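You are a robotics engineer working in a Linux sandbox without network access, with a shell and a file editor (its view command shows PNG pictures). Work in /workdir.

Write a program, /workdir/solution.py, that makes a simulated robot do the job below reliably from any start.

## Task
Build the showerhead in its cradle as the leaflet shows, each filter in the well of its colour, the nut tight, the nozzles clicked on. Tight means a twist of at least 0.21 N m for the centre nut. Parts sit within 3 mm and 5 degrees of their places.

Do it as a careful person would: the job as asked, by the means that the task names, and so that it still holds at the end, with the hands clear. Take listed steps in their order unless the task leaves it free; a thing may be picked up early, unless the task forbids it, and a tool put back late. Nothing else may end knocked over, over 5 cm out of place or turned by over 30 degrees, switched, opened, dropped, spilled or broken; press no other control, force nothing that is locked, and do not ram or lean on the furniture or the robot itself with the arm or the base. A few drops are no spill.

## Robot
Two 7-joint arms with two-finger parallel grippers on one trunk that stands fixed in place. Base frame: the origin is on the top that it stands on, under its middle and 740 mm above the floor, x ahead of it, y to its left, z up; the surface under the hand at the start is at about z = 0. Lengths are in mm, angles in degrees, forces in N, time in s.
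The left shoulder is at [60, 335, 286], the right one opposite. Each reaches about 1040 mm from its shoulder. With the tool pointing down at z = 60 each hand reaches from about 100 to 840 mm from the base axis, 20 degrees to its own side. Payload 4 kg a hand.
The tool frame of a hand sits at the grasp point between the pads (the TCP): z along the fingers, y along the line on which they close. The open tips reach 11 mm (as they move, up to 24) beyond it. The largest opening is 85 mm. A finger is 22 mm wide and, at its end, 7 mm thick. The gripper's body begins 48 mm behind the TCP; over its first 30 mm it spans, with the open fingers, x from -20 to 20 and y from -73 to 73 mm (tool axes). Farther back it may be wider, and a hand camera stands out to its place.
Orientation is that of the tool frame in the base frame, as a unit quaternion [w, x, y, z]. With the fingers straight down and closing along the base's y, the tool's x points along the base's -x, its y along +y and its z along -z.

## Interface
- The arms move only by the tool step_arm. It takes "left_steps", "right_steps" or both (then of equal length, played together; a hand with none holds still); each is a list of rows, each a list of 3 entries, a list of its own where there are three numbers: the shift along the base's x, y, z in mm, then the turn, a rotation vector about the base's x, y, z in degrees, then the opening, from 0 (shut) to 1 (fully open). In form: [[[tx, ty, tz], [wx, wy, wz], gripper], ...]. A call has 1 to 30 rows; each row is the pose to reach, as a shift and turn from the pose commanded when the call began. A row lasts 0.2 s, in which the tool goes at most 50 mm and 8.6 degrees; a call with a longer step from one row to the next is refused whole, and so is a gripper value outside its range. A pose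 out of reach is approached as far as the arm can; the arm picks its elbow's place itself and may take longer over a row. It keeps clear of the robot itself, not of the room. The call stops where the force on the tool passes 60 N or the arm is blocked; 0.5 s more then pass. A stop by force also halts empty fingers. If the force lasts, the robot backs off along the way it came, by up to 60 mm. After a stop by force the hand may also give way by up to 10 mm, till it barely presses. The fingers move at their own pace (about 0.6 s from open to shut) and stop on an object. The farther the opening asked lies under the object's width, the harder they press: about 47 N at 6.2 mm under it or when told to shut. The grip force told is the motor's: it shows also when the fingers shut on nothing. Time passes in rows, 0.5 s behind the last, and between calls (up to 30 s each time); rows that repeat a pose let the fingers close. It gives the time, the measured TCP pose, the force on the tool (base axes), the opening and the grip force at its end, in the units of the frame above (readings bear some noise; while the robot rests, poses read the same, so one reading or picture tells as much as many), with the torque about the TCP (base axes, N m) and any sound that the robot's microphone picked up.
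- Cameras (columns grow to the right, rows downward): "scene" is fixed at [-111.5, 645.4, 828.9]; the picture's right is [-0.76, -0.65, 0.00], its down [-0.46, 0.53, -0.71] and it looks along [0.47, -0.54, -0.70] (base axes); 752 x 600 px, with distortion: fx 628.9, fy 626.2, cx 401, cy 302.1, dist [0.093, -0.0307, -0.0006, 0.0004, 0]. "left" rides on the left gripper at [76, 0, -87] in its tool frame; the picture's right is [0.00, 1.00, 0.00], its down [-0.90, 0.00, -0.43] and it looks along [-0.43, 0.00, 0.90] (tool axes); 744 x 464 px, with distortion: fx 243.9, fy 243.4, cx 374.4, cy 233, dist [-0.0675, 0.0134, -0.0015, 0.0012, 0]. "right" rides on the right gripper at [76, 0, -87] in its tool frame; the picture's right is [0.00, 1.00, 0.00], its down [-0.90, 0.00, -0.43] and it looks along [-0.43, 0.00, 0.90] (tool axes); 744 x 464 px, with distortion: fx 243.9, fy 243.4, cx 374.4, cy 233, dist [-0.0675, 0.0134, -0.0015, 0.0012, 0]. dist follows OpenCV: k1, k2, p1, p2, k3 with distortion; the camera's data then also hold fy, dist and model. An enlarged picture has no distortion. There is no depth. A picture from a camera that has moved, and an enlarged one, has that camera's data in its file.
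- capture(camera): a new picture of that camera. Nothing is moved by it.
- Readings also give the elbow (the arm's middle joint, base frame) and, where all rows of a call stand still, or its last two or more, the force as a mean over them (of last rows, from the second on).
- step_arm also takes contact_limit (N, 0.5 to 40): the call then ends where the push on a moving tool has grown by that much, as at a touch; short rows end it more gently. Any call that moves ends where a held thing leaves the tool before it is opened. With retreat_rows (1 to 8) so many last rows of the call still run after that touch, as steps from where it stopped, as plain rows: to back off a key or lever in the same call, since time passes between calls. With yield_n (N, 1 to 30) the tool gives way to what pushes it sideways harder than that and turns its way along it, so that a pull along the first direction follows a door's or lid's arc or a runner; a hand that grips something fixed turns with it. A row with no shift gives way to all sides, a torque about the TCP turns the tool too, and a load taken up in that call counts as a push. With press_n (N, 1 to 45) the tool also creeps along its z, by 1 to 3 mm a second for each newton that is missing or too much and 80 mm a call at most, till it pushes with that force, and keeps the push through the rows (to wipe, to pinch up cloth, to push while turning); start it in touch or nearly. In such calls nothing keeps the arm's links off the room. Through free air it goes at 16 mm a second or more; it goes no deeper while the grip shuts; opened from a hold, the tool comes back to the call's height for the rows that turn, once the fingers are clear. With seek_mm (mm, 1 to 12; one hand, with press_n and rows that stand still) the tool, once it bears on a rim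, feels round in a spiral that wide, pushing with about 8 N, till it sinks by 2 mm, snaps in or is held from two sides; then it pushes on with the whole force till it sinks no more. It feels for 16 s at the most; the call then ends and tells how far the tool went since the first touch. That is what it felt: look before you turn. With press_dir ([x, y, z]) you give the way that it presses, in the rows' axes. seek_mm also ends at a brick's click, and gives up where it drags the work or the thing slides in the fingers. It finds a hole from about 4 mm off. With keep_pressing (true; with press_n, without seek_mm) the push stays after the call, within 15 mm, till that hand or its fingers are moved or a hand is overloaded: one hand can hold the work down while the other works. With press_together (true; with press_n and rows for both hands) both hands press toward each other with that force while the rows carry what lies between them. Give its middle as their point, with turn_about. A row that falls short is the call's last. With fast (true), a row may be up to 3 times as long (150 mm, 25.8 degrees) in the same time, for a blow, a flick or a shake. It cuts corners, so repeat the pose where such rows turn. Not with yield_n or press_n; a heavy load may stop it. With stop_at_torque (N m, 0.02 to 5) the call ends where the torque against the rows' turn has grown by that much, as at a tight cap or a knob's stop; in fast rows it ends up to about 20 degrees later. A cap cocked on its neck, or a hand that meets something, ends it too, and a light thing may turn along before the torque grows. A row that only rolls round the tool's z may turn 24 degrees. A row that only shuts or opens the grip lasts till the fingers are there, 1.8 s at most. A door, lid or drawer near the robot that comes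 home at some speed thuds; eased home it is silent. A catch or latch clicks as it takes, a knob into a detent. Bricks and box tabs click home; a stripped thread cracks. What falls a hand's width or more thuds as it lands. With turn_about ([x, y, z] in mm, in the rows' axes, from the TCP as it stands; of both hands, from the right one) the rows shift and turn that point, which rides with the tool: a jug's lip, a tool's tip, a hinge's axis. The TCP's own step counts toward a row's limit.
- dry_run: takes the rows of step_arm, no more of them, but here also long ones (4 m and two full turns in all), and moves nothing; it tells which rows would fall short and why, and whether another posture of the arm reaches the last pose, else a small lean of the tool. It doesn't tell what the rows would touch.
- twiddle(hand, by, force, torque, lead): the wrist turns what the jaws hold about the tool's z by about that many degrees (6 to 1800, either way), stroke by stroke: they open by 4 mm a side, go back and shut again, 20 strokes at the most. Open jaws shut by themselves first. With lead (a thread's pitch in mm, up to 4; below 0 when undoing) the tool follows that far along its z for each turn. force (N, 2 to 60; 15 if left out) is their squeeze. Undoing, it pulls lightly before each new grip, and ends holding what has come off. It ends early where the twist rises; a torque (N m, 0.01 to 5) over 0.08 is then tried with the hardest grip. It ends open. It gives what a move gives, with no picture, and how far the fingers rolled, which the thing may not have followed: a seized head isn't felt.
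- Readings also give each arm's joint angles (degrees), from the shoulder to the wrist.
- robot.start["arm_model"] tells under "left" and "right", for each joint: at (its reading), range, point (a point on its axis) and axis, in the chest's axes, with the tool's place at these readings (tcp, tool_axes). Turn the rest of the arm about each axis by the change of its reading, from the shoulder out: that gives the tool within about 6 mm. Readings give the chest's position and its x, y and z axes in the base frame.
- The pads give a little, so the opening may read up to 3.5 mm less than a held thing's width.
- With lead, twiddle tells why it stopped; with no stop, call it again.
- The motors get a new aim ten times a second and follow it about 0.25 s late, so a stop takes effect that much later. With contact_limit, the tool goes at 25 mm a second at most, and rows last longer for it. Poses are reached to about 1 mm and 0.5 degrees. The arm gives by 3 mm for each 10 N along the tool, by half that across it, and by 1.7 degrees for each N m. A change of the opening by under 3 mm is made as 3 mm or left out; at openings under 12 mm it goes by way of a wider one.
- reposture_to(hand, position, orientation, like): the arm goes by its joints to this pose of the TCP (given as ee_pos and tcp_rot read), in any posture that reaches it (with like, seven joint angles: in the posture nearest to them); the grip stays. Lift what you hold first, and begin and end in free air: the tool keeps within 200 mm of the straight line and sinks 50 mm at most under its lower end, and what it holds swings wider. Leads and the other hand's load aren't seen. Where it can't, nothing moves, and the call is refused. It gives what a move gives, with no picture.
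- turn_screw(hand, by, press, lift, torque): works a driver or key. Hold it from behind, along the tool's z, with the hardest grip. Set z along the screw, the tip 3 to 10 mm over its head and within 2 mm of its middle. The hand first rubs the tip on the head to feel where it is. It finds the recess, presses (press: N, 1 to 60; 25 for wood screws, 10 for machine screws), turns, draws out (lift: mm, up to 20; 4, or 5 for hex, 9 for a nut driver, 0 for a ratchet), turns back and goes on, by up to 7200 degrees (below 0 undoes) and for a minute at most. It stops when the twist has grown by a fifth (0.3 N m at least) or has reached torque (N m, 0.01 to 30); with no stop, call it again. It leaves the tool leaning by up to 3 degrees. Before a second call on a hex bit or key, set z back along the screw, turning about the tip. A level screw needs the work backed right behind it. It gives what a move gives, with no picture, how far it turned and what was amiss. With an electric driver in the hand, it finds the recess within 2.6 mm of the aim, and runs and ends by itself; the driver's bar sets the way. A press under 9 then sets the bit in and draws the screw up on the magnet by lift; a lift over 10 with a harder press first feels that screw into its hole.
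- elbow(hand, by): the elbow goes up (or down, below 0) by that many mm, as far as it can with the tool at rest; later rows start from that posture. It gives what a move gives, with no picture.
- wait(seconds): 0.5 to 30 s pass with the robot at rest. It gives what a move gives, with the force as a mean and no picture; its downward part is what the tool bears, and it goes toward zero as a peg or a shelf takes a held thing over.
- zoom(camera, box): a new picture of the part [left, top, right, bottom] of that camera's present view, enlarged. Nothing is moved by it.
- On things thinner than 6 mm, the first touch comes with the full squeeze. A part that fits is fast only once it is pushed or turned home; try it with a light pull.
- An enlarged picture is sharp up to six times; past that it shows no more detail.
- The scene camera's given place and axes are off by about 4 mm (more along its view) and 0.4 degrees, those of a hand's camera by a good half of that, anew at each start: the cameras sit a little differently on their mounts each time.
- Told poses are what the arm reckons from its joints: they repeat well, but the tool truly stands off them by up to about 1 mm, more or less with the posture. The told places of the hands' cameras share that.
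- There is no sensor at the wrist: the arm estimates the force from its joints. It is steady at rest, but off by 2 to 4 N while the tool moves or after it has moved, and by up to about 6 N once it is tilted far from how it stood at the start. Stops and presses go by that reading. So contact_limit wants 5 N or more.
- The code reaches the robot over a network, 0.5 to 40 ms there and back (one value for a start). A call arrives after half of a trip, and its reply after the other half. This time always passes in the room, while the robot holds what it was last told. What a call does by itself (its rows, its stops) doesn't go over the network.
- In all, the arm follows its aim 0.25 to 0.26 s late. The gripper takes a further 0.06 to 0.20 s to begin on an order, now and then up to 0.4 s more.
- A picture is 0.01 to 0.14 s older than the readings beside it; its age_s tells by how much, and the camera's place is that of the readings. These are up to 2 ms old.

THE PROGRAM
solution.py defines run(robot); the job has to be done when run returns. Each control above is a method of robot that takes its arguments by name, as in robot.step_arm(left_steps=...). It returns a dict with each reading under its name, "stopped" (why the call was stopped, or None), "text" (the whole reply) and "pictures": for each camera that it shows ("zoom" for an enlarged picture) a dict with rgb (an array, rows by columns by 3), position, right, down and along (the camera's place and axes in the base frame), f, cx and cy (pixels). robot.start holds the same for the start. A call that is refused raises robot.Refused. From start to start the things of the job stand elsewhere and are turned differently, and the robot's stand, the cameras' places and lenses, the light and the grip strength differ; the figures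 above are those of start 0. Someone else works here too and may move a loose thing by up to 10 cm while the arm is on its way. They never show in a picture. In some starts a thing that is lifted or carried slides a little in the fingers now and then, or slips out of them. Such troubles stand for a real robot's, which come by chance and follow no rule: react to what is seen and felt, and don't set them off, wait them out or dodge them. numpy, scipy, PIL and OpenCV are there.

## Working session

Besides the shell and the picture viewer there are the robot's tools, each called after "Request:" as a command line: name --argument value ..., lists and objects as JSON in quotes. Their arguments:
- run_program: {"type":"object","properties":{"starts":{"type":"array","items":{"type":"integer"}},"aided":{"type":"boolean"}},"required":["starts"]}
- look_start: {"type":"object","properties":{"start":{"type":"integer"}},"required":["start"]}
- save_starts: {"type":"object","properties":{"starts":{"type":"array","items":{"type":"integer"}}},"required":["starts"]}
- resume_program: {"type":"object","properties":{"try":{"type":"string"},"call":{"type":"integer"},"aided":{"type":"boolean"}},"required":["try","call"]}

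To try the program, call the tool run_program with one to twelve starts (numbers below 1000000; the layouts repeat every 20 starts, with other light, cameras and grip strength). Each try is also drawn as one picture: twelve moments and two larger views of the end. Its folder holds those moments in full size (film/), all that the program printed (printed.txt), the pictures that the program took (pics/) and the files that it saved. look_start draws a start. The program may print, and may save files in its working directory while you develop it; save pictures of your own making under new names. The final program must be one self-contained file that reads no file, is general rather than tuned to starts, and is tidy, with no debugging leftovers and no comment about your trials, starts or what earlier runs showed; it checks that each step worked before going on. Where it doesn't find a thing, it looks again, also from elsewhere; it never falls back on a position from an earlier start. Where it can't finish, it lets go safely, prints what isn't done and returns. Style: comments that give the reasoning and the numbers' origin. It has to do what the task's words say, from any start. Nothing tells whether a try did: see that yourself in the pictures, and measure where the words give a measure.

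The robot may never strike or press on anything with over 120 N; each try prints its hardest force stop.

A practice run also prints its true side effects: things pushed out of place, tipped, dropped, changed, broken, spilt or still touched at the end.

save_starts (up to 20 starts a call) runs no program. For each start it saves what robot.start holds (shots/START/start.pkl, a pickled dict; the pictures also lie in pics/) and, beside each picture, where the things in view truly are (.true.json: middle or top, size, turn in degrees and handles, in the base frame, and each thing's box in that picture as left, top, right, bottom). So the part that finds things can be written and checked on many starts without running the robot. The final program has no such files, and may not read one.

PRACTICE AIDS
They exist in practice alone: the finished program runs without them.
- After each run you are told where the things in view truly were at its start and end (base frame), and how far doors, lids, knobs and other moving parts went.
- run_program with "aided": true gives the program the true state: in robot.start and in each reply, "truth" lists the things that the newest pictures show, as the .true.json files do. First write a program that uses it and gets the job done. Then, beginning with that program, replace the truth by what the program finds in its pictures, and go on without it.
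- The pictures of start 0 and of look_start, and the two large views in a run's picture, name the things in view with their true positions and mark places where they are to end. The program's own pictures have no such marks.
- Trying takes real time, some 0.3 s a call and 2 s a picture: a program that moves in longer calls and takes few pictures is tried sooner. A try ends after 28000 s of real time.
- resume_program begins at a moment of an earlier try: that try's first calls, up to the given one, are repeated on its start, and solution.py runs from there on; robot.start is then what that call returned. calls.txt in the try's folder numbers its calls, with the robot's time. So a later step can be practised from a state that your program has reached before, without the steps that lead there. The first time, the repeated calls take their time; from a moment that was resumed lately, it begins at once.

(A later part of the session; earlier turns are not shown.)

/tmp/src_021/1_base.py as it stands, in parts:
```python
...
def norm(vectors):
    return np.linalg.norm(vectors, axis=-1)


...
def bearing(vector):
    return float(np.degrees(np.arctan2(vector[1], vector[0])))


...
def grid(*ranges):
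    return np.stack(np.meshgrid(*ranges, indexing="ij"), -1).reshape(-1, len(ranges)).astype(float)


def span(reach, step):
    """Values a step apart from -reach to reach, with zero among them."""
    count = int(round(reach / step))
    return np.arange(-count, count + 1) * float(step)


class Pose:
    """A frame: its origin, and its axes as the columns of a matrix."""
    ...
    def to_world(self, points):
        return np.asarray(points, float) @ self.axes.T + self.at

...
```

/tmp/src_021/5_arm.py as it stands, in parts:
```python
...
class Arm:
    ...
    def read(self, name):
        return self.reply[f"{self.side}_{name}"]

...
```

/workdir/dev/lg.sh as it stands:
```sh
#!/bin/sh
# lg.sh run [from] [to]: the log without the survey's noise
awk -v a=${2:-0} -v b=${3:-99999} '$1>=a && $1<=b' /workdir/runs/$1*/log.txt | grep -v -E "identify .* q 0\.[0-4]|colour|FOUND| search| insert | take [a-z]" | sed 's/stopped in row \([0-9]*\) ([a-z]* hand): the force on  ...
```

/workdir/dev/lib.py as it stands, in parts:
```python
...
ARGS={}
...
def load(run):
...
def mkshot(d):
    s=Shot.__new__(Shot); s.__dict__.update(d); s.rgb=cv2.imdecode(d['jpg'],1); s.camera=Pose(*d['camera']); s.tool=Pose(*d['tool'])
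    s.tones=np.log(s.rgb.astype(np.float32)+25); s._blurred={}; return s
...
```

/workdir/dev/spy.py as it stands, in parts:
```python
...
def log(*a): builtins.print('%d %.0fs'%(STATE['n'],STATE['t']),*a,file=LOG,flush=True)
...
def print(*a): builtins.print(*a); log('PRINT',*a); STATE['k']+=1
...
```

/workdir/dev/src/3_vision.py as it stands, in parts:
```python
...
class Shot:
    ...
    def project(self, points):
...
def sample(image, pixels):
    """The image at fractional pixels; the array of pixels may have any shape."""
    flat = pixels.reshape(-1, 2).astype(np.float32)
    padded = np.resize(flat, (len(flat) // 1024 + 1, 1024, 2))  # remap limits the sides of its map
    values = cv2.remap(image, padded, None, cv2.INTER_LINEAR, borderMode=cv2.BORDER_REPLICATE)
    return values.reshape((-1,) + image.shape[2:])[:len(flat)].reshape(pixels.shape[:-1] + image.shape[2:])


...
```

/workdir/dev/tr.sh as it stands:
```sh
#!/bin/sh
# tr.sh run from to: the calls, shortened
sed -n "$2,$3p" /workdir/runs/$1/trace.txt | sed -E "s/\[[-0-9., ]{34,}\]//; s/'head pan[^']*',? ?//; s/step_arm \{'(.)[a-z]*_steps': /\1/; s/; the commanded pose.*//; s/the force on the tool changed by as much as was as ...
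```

View /tmp/m.png

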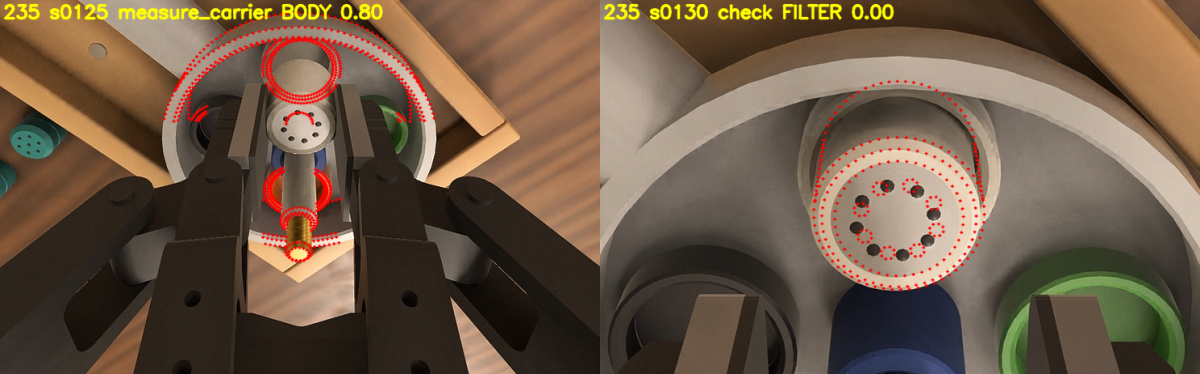

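```bash
cd /workdir; grep FOUND runs/022_start235/log.txt; python3 - <<'E'
exec(open('/workdir/dev/lib.py').read())
run='022_start235'; shots,fits=load(run)
i=[k for k,f in enumerate(fits) if f[0]=='s0130'][0]
print([(o[0]['S'],o[1]['P'][0].round(1)) for o in ARGS[run,i][1][4]])
E
grep -E "identify (PLATE|DIFF|BODY)" runs/022_start235/log.txt | awk '$(NF-1)>0.5' | cut -c1-100; L=$(grep "fill cotton" runs/022_start233/log.txt | head -1 | cut -d' ' -f1); dev/lg.sh 022_start233 $L | head -24; for n in 232 239 247; do grep -B4 "set_down$" runs/022_start$n/log.txt | grep -E "chose|touch" | cut -c1-100; done
```

```text
42 46s FOUND [('nozzle', [402.0, -31.0, 0.0]), ('nozzle', [220.0, 132.0, 0.0]), ('cotton filter', [467.0, 404.0, 0.0]), ('nozzle', [533.0, 241.0, 0.0]), ('carbon filter', [472.0, 306.0, 0.0]), ('nozzle', [389.0, 34.0, 0.0]), ('mineral filter', [414.0, 560.0, 0.0]), ('nozzle', [497.0, 211.0, 0.0]), ('post seal', [274.0, 387.0, 0.0]), ('centre nut', [310.0, 343.0, 0.0]), ('citrus filter', [410.0, 462.0, -0.0]), ('spray plate', [245.0, -119.0, -0.0]), ('nozzle', [186.0, 205.0, -0.0]), ('diffuser disc', [365.0, 187.0, 51.0])] (array([368.6, 196.9,  -0.2]), -45.2)
[('SEAL', array([367.5, 198.3,  19.4])), ('DIFFUSER', array([365.1, 187. ,  51. ])), ('BODY', array([367.6, 198.4,   0.5]))]
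3 0s  fit s0003 identify BODY [368.6 196.9  -0.2] tilt 0.3 yaw 44.8 q 0.79  (4.1s)
20 0s  fit s0020 identify PLATE [ 244.9 -118.6   -0.1] tilt 0.2 yaw 17.4 q 0.72  (1.0s)
42 46s  fit s0042 identify DIFFUSER [365.1 187.   51. ] tilt 178.6 yaw 160.1 q 0.71  (19.4s)
79 97s check SEAL [319.5 48.7 16.5] tilt 0.2 yaw 21.3 q 0.89 
79 97s fill cotton filter
81 102s chose it left cost 0.2 lean 0 head -45 open 42 [292. 162. 37.] failed 0
82 102s look_closely FILTER [292.7 161.1 0.2] tilt 0.1 yaw -165.4 q 0.85 
84 105s touch 10 [292.7, 161.2, 36.5] 42.4
88 110s chose the showerhead left cost 0.1 lean 0 head -49 open 0 [341. 25. 55.] failed 0
89 110s measure_grip FILTER [341.4 24.7 38.7] tilt 0.0 yaw -170.4 q 0.73 grip [-0.3 -0. 36.3] swing 0.1
90 110s measure_carrier BODY [319.9 48.5 -0.3] tilt 0.1 yaw -4.2 q 0.59 
92 113s touch 8 stop4 [341.5, 24.8, 62.0] 23.6
94 114s measure_grip FILTER [341.2 23.8 37.9] tilt 0.1 yaw -170.6 q 0.72 grip [-0.3 -0. 36.2] swing 0.1
95 114s measure_carrier BODY [319.7 48.6 -0.3] tilt 0.1 yaw -4.5 q 0.60 
97 117s touch 8 stop4 [341.1, 24.6, 62.2] 23.6
99 118s measure_grip FILTER [340.9 24.1 38.1] tilt 0.0 yaw -169.8 q 0.72 grip [-0.3 -0. 36.2] swing 0.1
100 118s measure_carrier BODY [319.2 48.8 -0.6] tilt 0.1 yaw -4.5 q 0.60 
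102 120s touch 8 stop4 [341.3, 25.1, 61.5] 23.6
103 121s set_down
105 124s chose a free spot on the table left cost 0.1 lean 0 head -60 open 0 [250. -80. 36.] failed 0
106 124s measure_grip FILTER [250.1 -80.2 11.1] tilt 0.2 yaw 177.7 q 0.73 grip [-0.3 0. 36.3] swing 0.0
107 127s touch 7 stop6 [250.3, -80.8, 36.4] 23.6
111 132s chose it left cost 0.1 lean 0 head -60 open 42 [250. -81. 37.] failed 0
112 132s look_closely FILTER [250.2 -81.3 0.2] tilt 0.0 yaw 179.5 q 0.83 
114 135s touch 10 [249.9, -81.4, 36.6] 42.4
118 140s chose the showerhead left cost 0.1 lean 0 head -50 open 0 [340. 24. 54.] failed 0
119 140s measure_grip FILTER [339.8 24.5 37.8] tilt 0.3 yaw -171.2 q 0.71 grip [-0.6 -0. 36.3] swing 0.2
315 554s touch 10  [491.4, 19.4, 27.2] 38.1
411 657s touch 10  [183.6, -403.2, 27.6] 38.1
647 730s touch 10  [305.7, -352.0, 27.6] 38.1
358 558s touch 10  [251.3, 301.1, 26.9] 37.5
432 636s touch 10  [89.9, -69.8, 27.7] 38.1
```

```bash
cd /workdir; L=$(grep "PRINT nozzle" runs/022_start232/log.txt | head -1 | cut -d' ' -f1); dev/lg.sh 022_start232 $((L-25)) $((L+8)) | cut -c1-120; W=250 dev/tr.sh 022_start232 $((L-12)) $((L+1)); L=$(grep "PRINT nozzle" runs/022_start239/log.txt | head -1 | cut -d' ' -f1); echo $L; dev/lg.sh 022_start239 $((L-100)) $((L+8)) | cut -c1-120 | tail -12;  W=250 dev/tr.sh 022_start239 $((L-19)) $((L-15))
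```

```text
306 541s HEARD snap
307 542s press 8 calls; off goal [1.1 0.6 3.7] peak [0.6, -0.5, 23.7]
309 543s check NOZZLE [319.3 -64.1 63.2] tilt 1.1 yaw 56.8 q 0.93 
309 543s fill nozzle
312 550s chose it right cost 28.8 lean 25 head 135 open 38 [491. 21. 27.] failed 0
313 550s look_closely NOZZLE [498.8 13.1 0.5] tilt 0.1 yaw -18.1 q 0.91 
313 550s look_closely NOZZLE [498.7 13.2 14.2] tilt 179.9 yaw -18.1 q 0.48 
315 554s touch 10 [491.4, 19.4, 27.2] 38.1
317 556s set_down
321 561s chose a free spot on the table right cost 0.9 lean 0 head 60 open 0 [435. 49. 27.] failed 0
322 561s measure_grip NOZZLE [429.7 39.6 11.3] tilt 0.5 yaw -122.0 q 0.61 grip [ 2.2 -0.1 29. ] swing -24.9
322 561s measure_grip NOZZLE [429.6 39.6 11.2] tilt 0.5 yaw -122.0 q 0.61 grip [ 2.2 -0.1 29.1] swing -24.9
323 564s touch 7 stop6 [435.0, 48.8, 27.4] 19.7
325 566s setback in begin_best no clear way for the right hand
325 566s PRINT nozzle: the nozzle was not reached (no clear way for the right hand); trying again
325 566s recover
326 570s setback in begin_best no clear way for the right hand
329 573s chose a place to look from right cost 0.3 lean 0 head 45 open 85 [342. 52. 250.] failed 0
329 573s look_over right
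331 573s identify NOZZLE [429.3 39.3 -0. ] tilt 0.0 yaw 27.1 q 0.89 
333 578s chose it right cost 0.1 lean 0 head 45 open 38 [429. 39. 27.] failed 0
313 zoom {'camera': 'right', 'box': [310, 199, 434, 276]} -> 
314 r(2, [6.0, -5.6, -15.4], 0, 38.0)} -> 551.8 [483.0, 28.0, 52.2] [-1.5, 0.2, 3.4] 38.1 0.1 
315 r(6, [8.4, -8.2, -25.3], 0, 38.0), 'contact_limit': 10} -> 553.6 [491.4, 19.4, 27.2] [-0.4, -1.5, 1.6] 38.1 0.1 
316 r(2, 0, 0, 0.0)} -> 554.9 [491.2, 20.5, 27.4] [-0.1, -0.6, 1.9] 19.7 36.2 
317 r(2, [-3.6, 3.6, 10.9], 0, 0.0)} -> 555.8 [487.5, 23.8, 38.1] [-0.2, -1.4, 1.0] 19.7 37.0 
318 dry_run {'right_steps': (16, [-52.9, 24.9, -11.4], [0.0, 0.1, -75.0], 0.0)} -> ['every row is in reach']
319 r(5, [-19.2, 9.1, 34.6], [-0.0, 0.0, -27.3], 0.0)} -> 558.0 [468.9, 33.4, 73.0] [-0.6, -0.3, -1.3] 19.7 36.9 
320 r(5, [-24.1, 11.2, -0.1], [-0.0, 0.0, -34.2], 0.0)} -> 559.5 [444.6, 43.6, 72.4] [0.0, -0.5, -0.4] 19.7 37.1 
321 r(5, [-9.6, 4.7, -33.9], [0.1, -0.0, -13.7], 0.0)} -> 561.1 [435.1, 48.6, 38.5] [-1.6, 0.5, 1.3] 19.7 37.2 
322 zoom {'camera': 'right', 'box': [302, 236, 441, 322]} -> 
323 r(6, [0.1, 0.1, -17.3], 0, 0.0), 'contact_limit': 7} -> 563.8 [435.0, 48.8, 27.4] [-1.1, -0.7, 2.0] 19.7 37.1  ["stopped in row 6 (right hand): contact
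324 r(2, 0, 0, 34.0)} -> 564.9 [434.9, 48.7, 27.3] [-1.1, -0.5, 1.4] 34.3 0.1 
325 r(4, [9.5, 16.4, 40.8], 0, 34.0)} -> 566.2 [444.0, 65.3, 68.6] [-3.0, -1.8, -0.7] 34.3 0.1 
326 r(3, [6.3, 11.0, 27.2], 0, 34.0)} -> 569.9 [450.6, 76.7, 95.0] [-1.5, -0.3, 0.4] 34.3 0.1 
425
398 633s press 9 calls; off goal [-0. 0.6 3.6] peak [0.9, -1.4, 21.6]
400 635s check NOZZLE [ 288.2 -118.4 62.4] tilt 0.4 yaw 73.9 q 0.94 
400 635s fill nozzle
402 641s chose it left cost 5.1 lean 0 head 0 open 38 [ 294. -278. 27.] failed 0
403 641s look_closely NOZZLE [ 293.3 -278.6 0. ] tilt 0.0 yaw 5.1 q 0.94 
403 641s look_closely NOZZLE [ 293.2 -278.6 13.3] tilt 180.0 yaw 33.5 q 0.55 
405 645s touch 10 [293.1, -278.3, 26.7] 38.1
425 647s setback in begin_best no hand can get to the showerhead
425 647s PRINT nozzle: no hand can get to the showerhead; trying again
425 647s recover
427 650s measure_grip NOZZLE [ 293.3 -278.4 42. ] tilt 0.1 yaw 5.4 q 0.75 grip [-0.3 0.1 27.1] swing -0.0
427 650s set_down
406 l(2, 0, 0, 0.0)} -> 646.0 [293.2, -278.4, 26.9] [0.1, -2.1, 2.1] 20.1 39.9 
407 l(3, [0.0, 0.0, 12.0], 0, 0.0)} -> 647.1 [293.0, -278.5, 38.7] [-1.7, -1.3, -0.8] 20.1 39.8 
408 dry_run {'left_steps': (17, [26.5, 142.6, 49.6], [0.0, 0.0, -89.0], 0.0)} -> ['left hand would fall short: row 2 (row 2: the arm would meet the other arm; short by 35.0 mm and 0.0 degrees; another posture of the arm reaches the last pose)']
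409 dry_run {'left_steps': (16, [26.5, 142.6, 49.6], [0.0, 0.0, -89.0], 0.0)} -> ['left hand would fall short: row 1 (row 1: the arm would meet the other arm; short by 4.0 mm and 0.0 degrees; another posture of the arm reaches the last pose)']
410 dry_run {'left_steps': (18, [26.5, 142.6, 49.6], [0.0, 0.0, -89.0], 0.0)} -> ['left hand would fall short: row 2, 3, 4 (row 2: the arm would meet the other arm; short by 33.0 mm and 0.0 degrees; another posture of the arm reaches the last pose)']
```

```bash
cd /workdir; cat > /tmp/t.py <<'E'
exec(open('/workdir/dev/lib.py').read())
shots,fits=load('022_start234')
f=[f for f in fits if f[1]=='look_closely' and f[2]=='DIFFUSER'][0]; s=mkshot(shots[f[0]]); p=Pose(f[3],f[4])
g=grid(span(50,.125),span(50,.125),[3]).reshape(801,801,3); im=sample(s.rgb,s.project(p.to_world(g)))
gr=np.log(im[...,1].astype('f')+25); d=cv2.GaussianBlur(gr,(0,0),25)-cv2.GaussianBlur(gr,(0,0),2)
n,l,st,c=cv2.connectedComponentsWithStats(np.uint8(d>.25)); out=[]
for i in range(1,n):
    if 150<st[i,4]<900 and abs(st[i,2]-st[i,3])<6:
        xy=(c[i][::-1]-400)/8; out.append((round(float(norm(xy))),round(bearing(xy)%360),round(float(norm(xy)),1),round(float(np.sqrt(st[i,4]/np.pi)/8),2)))
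import itertools
for r,grp in itertools.groupby(sorted(out),lambda e:e[0]):
    grp=list(grp); print(r,np.mean([e[2] for e in grp]).round(2),np.mean([e[3] for e in grp]).round(2),[e[1] for e in grp])
E
python3 /tmp/t.py
```

```text
22 22.13 1.34 [13, 44, 74, 104, 134, 164, 194, 224, 254, 284, 314, 344]
31 31.18 1.36 [4, 24, 44, 64, 84, 104, 124, 144, 164, 184, 204, 224, 244, 264, 284, 304, 324, 344]
40 40.21 1.33 [14, 29, 44, 59, 74, 89, 104, 119, 134, 164, 179, 194, 209, 224, 239, 269, 284, 299, 314, 329, 344, 359]
```

```bash
cd /workdir; ls; ls dev dev/src; wc dev/src/*; cat dev/mk.sh; cat dev/ed.py
```

```text
dev
pics
runs
shots
solution.py
start0
dev:
base.py
ed.py
geo1.py
geo2.py
geo3.py
geo4.py
geo5.py
lg.sh
lib.py
mk.sh
mont.py
noz.py
proxy.py
resume.py
see.py
spy.py
src
stats.py
t1.py
t2.py
t3.py
t4.py
t5.py
tcommon.py
tr.sh
undefined.py

dev/src:
1_base.py
2_shapes.py
3_vision.py
4_finding.py
5_arm.py
6_room.py
7_handling.py
8_build.py
  112   391  3341 dev/src/1_base.py
  141  1029  7806 dev/src/2_shapes.py
  236  1616 12342 dev/src/3_vision.py
   96   855  6323 dev/src/4_finding.py
  232  1429 11990 dev/src/5_arm.py
  126   901  7126 dev/src/6_room.py
  383  2452 21250 dev/src/7_handling.py
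  283  1662 14566 dev/src/8_build.py
 1609 10335 84744 total
#!/bin/sh
cd /workdir; cat dev/src/[1-9]*.py "$@" > solution.py; python3 -c "import ast;ast.parse(open('solution.py').read())"
def sub(f,*pairs):
    import glob
    p=glob.glob(f'/workdir/dev/src/{f}_*.py')[0] if isinstance(f,int) else '/workdir/dev/'+f; s=open(p).read()
    for a,b in zip(pairs[::2],pairs[1::2]):
        if isinstance(a,tuple):
            i=s.index(a[0]); j=s.index(a[1],i) if a[1] else len(s); s=s[:i]+b+s[j:]
        else:
            assert a in s,(f,a); s=s.replace(a,b)
    open(p,'w').write(s)
```

```bash
cd /workdir; cat dev/src/8_build.py
```

```text
# --------------------------------------------------------------------------------- assembly

NUT_PITCH = 1.25  # an M8 stud
NUT_TORQUE = 0.32  # the 0.21 N m asked for, with a margin for the wrist's estimate
PLATE_TURN = 30.0  # the leaflet shows the handle midway between two nozzles
FIRM_PUSH = 46.0  # push fits take up to 45 N; one more step still stays under the arm's stop at 60


@dataclass(eq=False)
class Seat:
    """Where a part belongs."""
    kind: Kind
    carrier: Shape  # BODY or PLATE
    at: np.ndarray  # the part's underside, in the carrier's frame
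    entry: float  # how far over that the part meets the post, well or spigot
    sticks: float = 0.0  # how far over it a light push leaves the part, for it has to be pressed or screwed on
    filled: bool = False


class Builder(Handler):
    """Puts the parts on their seats."""

    def __init__(self, robot):
        super().__init__(robot)
        self.steps = []

    def build(self):
        self.survey()
        if self.room.body is None:
            raise Stuck("the showerhead's body is nowhere to be seen")
        wells = self.read_wells()
        self.steps = [[Seat(POST_SEAL, BODY, UP * BOWL_FLOOR, POST_TOP - BOWL_FLOOR, 50)],
                      [Seat(kind, BODY, wells[kind.colour], 8.6) for kind in FILTERS],
                      [Seat(DIFFUSER_DISC, BODY, UP * 42, POST_TOP - 42)],
                      [Seat(SPRAY_PLATE, BODY, UP * BOWL_RIM, POST_TOP - BOWL_RIM)],
                      [Seat(CENTRE_NUT, PLATE, UP * PLATE.height, 10, 7.5)],
                      [Seat(NOZZLES, PLATE, spigot, 7, 5.7) for spigot in SPIGOTS]]
        for seats in self.steps:
            for seat in seats:
                self.fill(seat)

    def read_wells(self):
        """Which well has which colour."""
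        for height in (150, 200, 120):
            arm = self.begin_best(self.view_options(self.room.body.at, height), "the bowl").arm
            with contextlib.suppress(Setback):
                self.measure_carrier(BODY)
                body, shot = self.room.body, arm.zoom(self.room.body.at + UP * 25, 60)
                rim = np.array([polar(14.5, angle, 8.6) for angle in range(0, 360, 10)])
                wells = {colour_name(shot, body.to_world(well + rim)): well for well in WELLS}
                if set(wells) == {kind.colour for kind in FILTERS}:
                    return wells
        raise Stuck("the wells' colours cannot be told apart")

    def fill(self, seat):
        """Brings a part onto the seat, and starts over after each setback."""
        for _ in range(12):
            try:
                part = self.bring(seat)
                if part is None:
                    continue
                if seat.kind is CENTRE_NUT:
                    self.screw_home(part, seat)
                else:
                    self.push_home(part, seat)
                seat.filled = part.seated = True
                return
            except Setback as setback:
                print(f"{seat.kind.name}: {setback}; trying again")
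                self.recover()
        raise Stuck(f"the {seat.kind.name} would not go onto its seat")

    def bring(self, seat):
        """Returns the part that is now on the seat's axis with the hand over it, or None if it has to be taken anew."""
        parts = self.find(seat.kind)
        for part in parts:
            # A part that already sticks there is never pulled: the light body would come out of its cradle with it.
            if seat.sticks and self.is_over(part, seat):
                self.begin_best(self.seat_options(part, seat), "the showerhead")
                return part
        self.take(parts[0])
        if self.insert(seat):
            return parts[0]
        self.set_down()
        return None

    def recover(self):
        """Leaves the working hand empty and clear of things."""
        arm = self.arm
        with contextlib.suppress(Setback):
            if arm.aim.at[2] < 130:
                arm.move(arm.aim @ Pose(-UP * 30), step=12)
        with contextlib.suppress(Setback):
            if arm.part:
                self.measure_grip()
        for _ in range(3):
            with contextlib.suppress(Setback):
                if arm.part:
                    self.set_down()
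            if arm.part and not arm.holds():
                arm.part.pose = arm.measured() @ arm.grip
                self.lose(arm.part, "has slipped")
                arm.part = None
        if arm.part:
            raise Stuck(f"the {arm.part.kind.name} cannot be set down")

    def carrier(self, shape):
        return self.room.body if shape is BODY else next(part.pose for part in self.room.parts if part.kind is SPRAY_PLATE)

    def measure_carrier(self, shape):
        """Measures the body or the plate with the working hand's camera, so that this hand's own errors drop out."""
        pose = self.carrier(shape)
        others = [pair for pair in self.room.solids(pose.at) if pair[0] is not shape]
        shot = self.arm.zoom(pose.to_world(shape.middle), 66)
        # The diffuser hides all that tells the bowl's turn; with nozzles on, the plate looks alike every 10 degrees.
        cover, spin = (DIFFUSER_DISC, 0.1) if shape is BODY else (NOZZLES, 3)
        if not any(part.kind is cover and part.seated for part in self.room.parts):
            spin = 30
        for reach in (4, 15):
            shifts = grid(span(reach, 1), span(reach, 1), [0])
            fit = fit_shape(shot, shape, [pose], shifts, [9, 9, 1, 0.3, 0.3, spin], others)
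            if fit.quality > 0.52:
                pose.at, pose.axes = fit.pose.at, fit.pose.axes
                return
        raise Setback("the showerhead cannot be made out")

    def target(self, seat):
        carrier = self.carrier(seat.carrier)
        return Pose(carrier.to_world(seat.at), turn(z=carrier.yaw + PLATE_TURN))

    def holding(self, target, heading, height):
        """The tool's pose that holds the part upright, that high over the target, at about that heading."""
        arm = self.arm
        axes = tool_axes(heading)
        axes = shortest_turn(axes @ arm.grip.axes[:, 2], UP) @ axes
        if arm.part.kind is SPRAY_PLATE:
            axes = turn(z=wrap(target.yaw - Pose(axes=axes @ arm.grip.axes).yaw, PLATE.period)) @ axes
        return Pose(target.at + UP * height - axes @ arm.grip.at, axes)

    def held_straight(self):
        """Whether the part sits so in the fingers that they stay clear of what is round its seat."""
        arm = self.arm
        kind = arm.part.kind
        if kind.two_ended and arm.grip.tilt < 90:
            arm.grip = kind.shape.turned_over(arm.grip)
        tips = arm.grip.to_local(UP * 24)
        return arm.grip.tilt > 172 and norm(tips[:2]) < (1.3 if kind is CENTRE_NUT else 3.5) and -2.2 < tips[2] - kind.tips < 5

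    def headings(self, arm, seat):
        """Off the middle there is room for the fingers only along the circle of wells or spigots."""
        middle = self.carrier(seat.carrier).at
        if norm(seat.at[:2]):
            return bearing(self.target(seat).at - middle) + np.array([0, 180])
        return bearing(middle - arm.shoulder) + span(90, 30)

    def seat_options(self, part, seat):
        """Poses for an empty hand over a part that is on its seat's axis."""
        at = self.target(seat).at + UP * (seat.sticks + seat.kind.tips + 24 + LOOK_BACK)
        tools = [(arm, Pose(at, tool_axes(heading))) for arm in self.arms for heading in self.headings(arm, seat)]
        return [Option(self.effort(arm, tool), arm, [tool], part.kind.width + 8) for arm, tool in tools]

    def insert(self, seat):
        """Lowers the held part onto its seat. Tells whether it went there; if not, it has to be taken anew."""
        arm, kind = self.arm, seat.kind
        if not self.held_straight():
            return False
        target, obstacles, options = self.target(seat), self.room.obstacles(arm.part), []
        # Over its seat a disc hides the bowl and the fingers hide the plate, so the hand stops short to look.
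        stand_off = 95 if kind.ledge else 60 if kind is NOZZLES else 0
        for heading in self.headings(arm, seat):
            poses = [self.holding(target, heading, height) for height in (seat.entry + 12, 0)]
            if stand_off:
                at = self.carrier(seat.carrier).at - polar(stand_off, heading_of(poses[0]))
                poses.insert(0, Pose([*at[:2], 150], poses[0].axes))
            gap = clearance(obstacles, poses[-1], kind.width + 5)
            options.append(Option(self.effort(arm, poses[0]) + 3 * max(0, 1.5 - gap), arm, poses, arm.opening))
        heading = heading_of(self.begin_best(options, "the showerhead").poses[0])
        for attempt in range(3):
            self.measure_grip()
            if not self.held_straight():
                return False
            if attempt == 0 or not stand_off:
                self.measure_carrier(seat.carrier)
                target = self.target(seat)
            if attempt == 0 and stand_off:
                over_nut = POST_TOP + 17 - target.at[2]
                arm.move(*(self.holding(target, heading, height) for height in (over_nut, seat.entry + 12)))
                self.measure_grip()
            arm.move(self.holding(target, heading, seat.entry + 3), step=10)
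            # The seal slides in its light grip before a push is felt, so it is only taken just past where it binds.
            arm.touch(self.holding(target, heading, seat.sticks - (3 if kind.soft else 6)), 8)
            arm.part.pose = arm.measured() @ arm.grip
            proud = self.height_over(arm.part, seat) - seat.sticks
            if arm.reply.get("heard") or (-4 < proud < 1.2 if seat.sticks else proud < 5):
                return True
            arm.move(self.holding(target, heading, seat.entry + 12), step=8)
        return False

    # What a part needs once it is on its seat

    def height_over(self, part, seat):
        return part.pose.at[2] - self.target(seat).at[2]

    def is_over(self, part, seat):
        """Whether the part is on the post or spigot, or in the well, however far down."""
        aside, height = norm((part.middle - self.target(seat).at)[:2]), self.height_over(part, seat)
        # A nozzle can wedge with one edge on the plate, which is 17 degrees.
        return aside < 5 and -4 < height < seat.entry + 0.5 and part.pose.tilt < (25 if height < seat.sticks else 16)

    def check(self, part, seat):
        """Looks at the part on its seat. Tells whether it is home: within 1.8 of the 3 mm and 3 of the 5 degrees allowed."""
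        shape, target = part.kind.shape, self.target(seat)
        expected = target.shifted(UP * max(0, self.height_over(part, seat)))
        middle, others = expected.to_world(shape.middle), self.room.solids(target.at, part)
        shot, shifts = self.arm.zoom(middle, shape.radius + 16), grid(span(2, 1), span(2, 1), span(5, 1))
        fits = []
        for tilt in [np.zeros(3)] + [polar(angle, way) for angle in (7, 14) for way in range(0, 360, 420 // angle)]:
            fits.append(fit_shape(shot, shape, [expected.turned(turn(*tilt), middle)], shifts, [1, 1, 3, 2, 2, 30], others))
            if fits[-1].quality > (0.6 if part.kind.ledge or part.kind is CENTRE_NUT else 0.78):
                break
        if best_of(fits).quality < 0.5:
            raise self.lose(part, "is not to be seen on its seat")
        part.pose = best_of(fits).pose
        if not self.is_over(part, seat):
            raise Setback(f"the {part.kind.name} has missed its seat")
        return self.height_over(part, seat) < 1.8 and part.pose.tilt < 3

    def push_home(self, part, seat):
        """Lets go and presses from above while the part stands proud; pushed between the pads, it would cock."""
        arm, kind = self.arm, seat.kind
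        if arm.part:
            self.let_go(5 if kind in FILTERS else 8)
        for _ in range(3):
            if self.check(part, seat):
                return
            home = Pose(self.target(seat).at + UP * (kind.shape.height + 24), tool_axes(heading_of(arm.aim)))
            looking, opening = Pose([*home.at[:2], arm.aim.at[2]], home.axes), arm.opening
            arm.opening = 0 if norm(seat.at[:2]) else 15  # in the middle, the tips straddle the 12 mm post
            arm.follow([looking] * 3)
            arm.move(home.shifted(UP * (self.height_over(part, seat) + 2)), step=12)
            arm.press(home.shifted(-UP * 3), FIRM_PUSH)
            part.pose = self.target(seat).shifted(UP * (arm.measured().at - home.at))
            arm.opening = opening
            arm.move(looking, step=12)
        raise Setback(f"the {kind.name} does not go home")

    def screw_home(self, part, seat):
        """Runs the nut down its six turns of thread and tightens it."""
        arm, stopped = self.arm, None
        for _ in range(16):
            if arm.part is None:  # the hand strays up the nut as it twiddles, so it is set right after each few strokes
                home = self.check(part, seat)
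                heading = bearing(part.middle - arm.shoulder)
                arm.move(Pose(part.pose.at + UP * (part.kind.tips + 24), tool_axes(heading)), step=8)
                if home and stopped and any(arm.twist_on(NUT_TORQUE) > NUT_TORQUE - 0.05 for _ in range(2)):
                    arm.move(arm.aim.shifted(UP * LOOK_BACK), step=12)
                    return
            arm.reply = self.robot.twiddle(hand=arm.side, by=540, force=20, torque=NUT_TORQUE, lead=NUT_PITCH)
            arm.aim, arm.part, stopped = arm.measured(), None, arm.reply["stopped"]
            part.pose = part.pose.shifted(-UP * NUT_PITCH * arm.reply["fingers rolled"] / 360)
            arm.set_opening(part.kind.width + 12)
        raise Setback("the nut does not come tight")

    def finish(self):
        """Lets go of anything still held, as low as can be, and takes both hands away."""
        with contextlib.suppress(Setback, Stuck):
            self.recover()
        for arm in (self.arm, *self.arms):
            with contextlib.suppress(Setback):
                if not arm.is_at(arm.rest, 20, 10):
                    self.travel(arm, arm.rest)


def run(robot):
    builder = Builder(robot)
    try:
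        builder.build()
        print("The showerhead is built.")
    except (Setback, Stuck, robot.Refused) as trouble:
        left = [seat.kind.name for seats in builder.steps for seat in seats if not seat.filled]
        print(f"Stopped, because {trouble}. Not fitted: {', '.join(left) or 'any part'}.")
    builder.finish()
```

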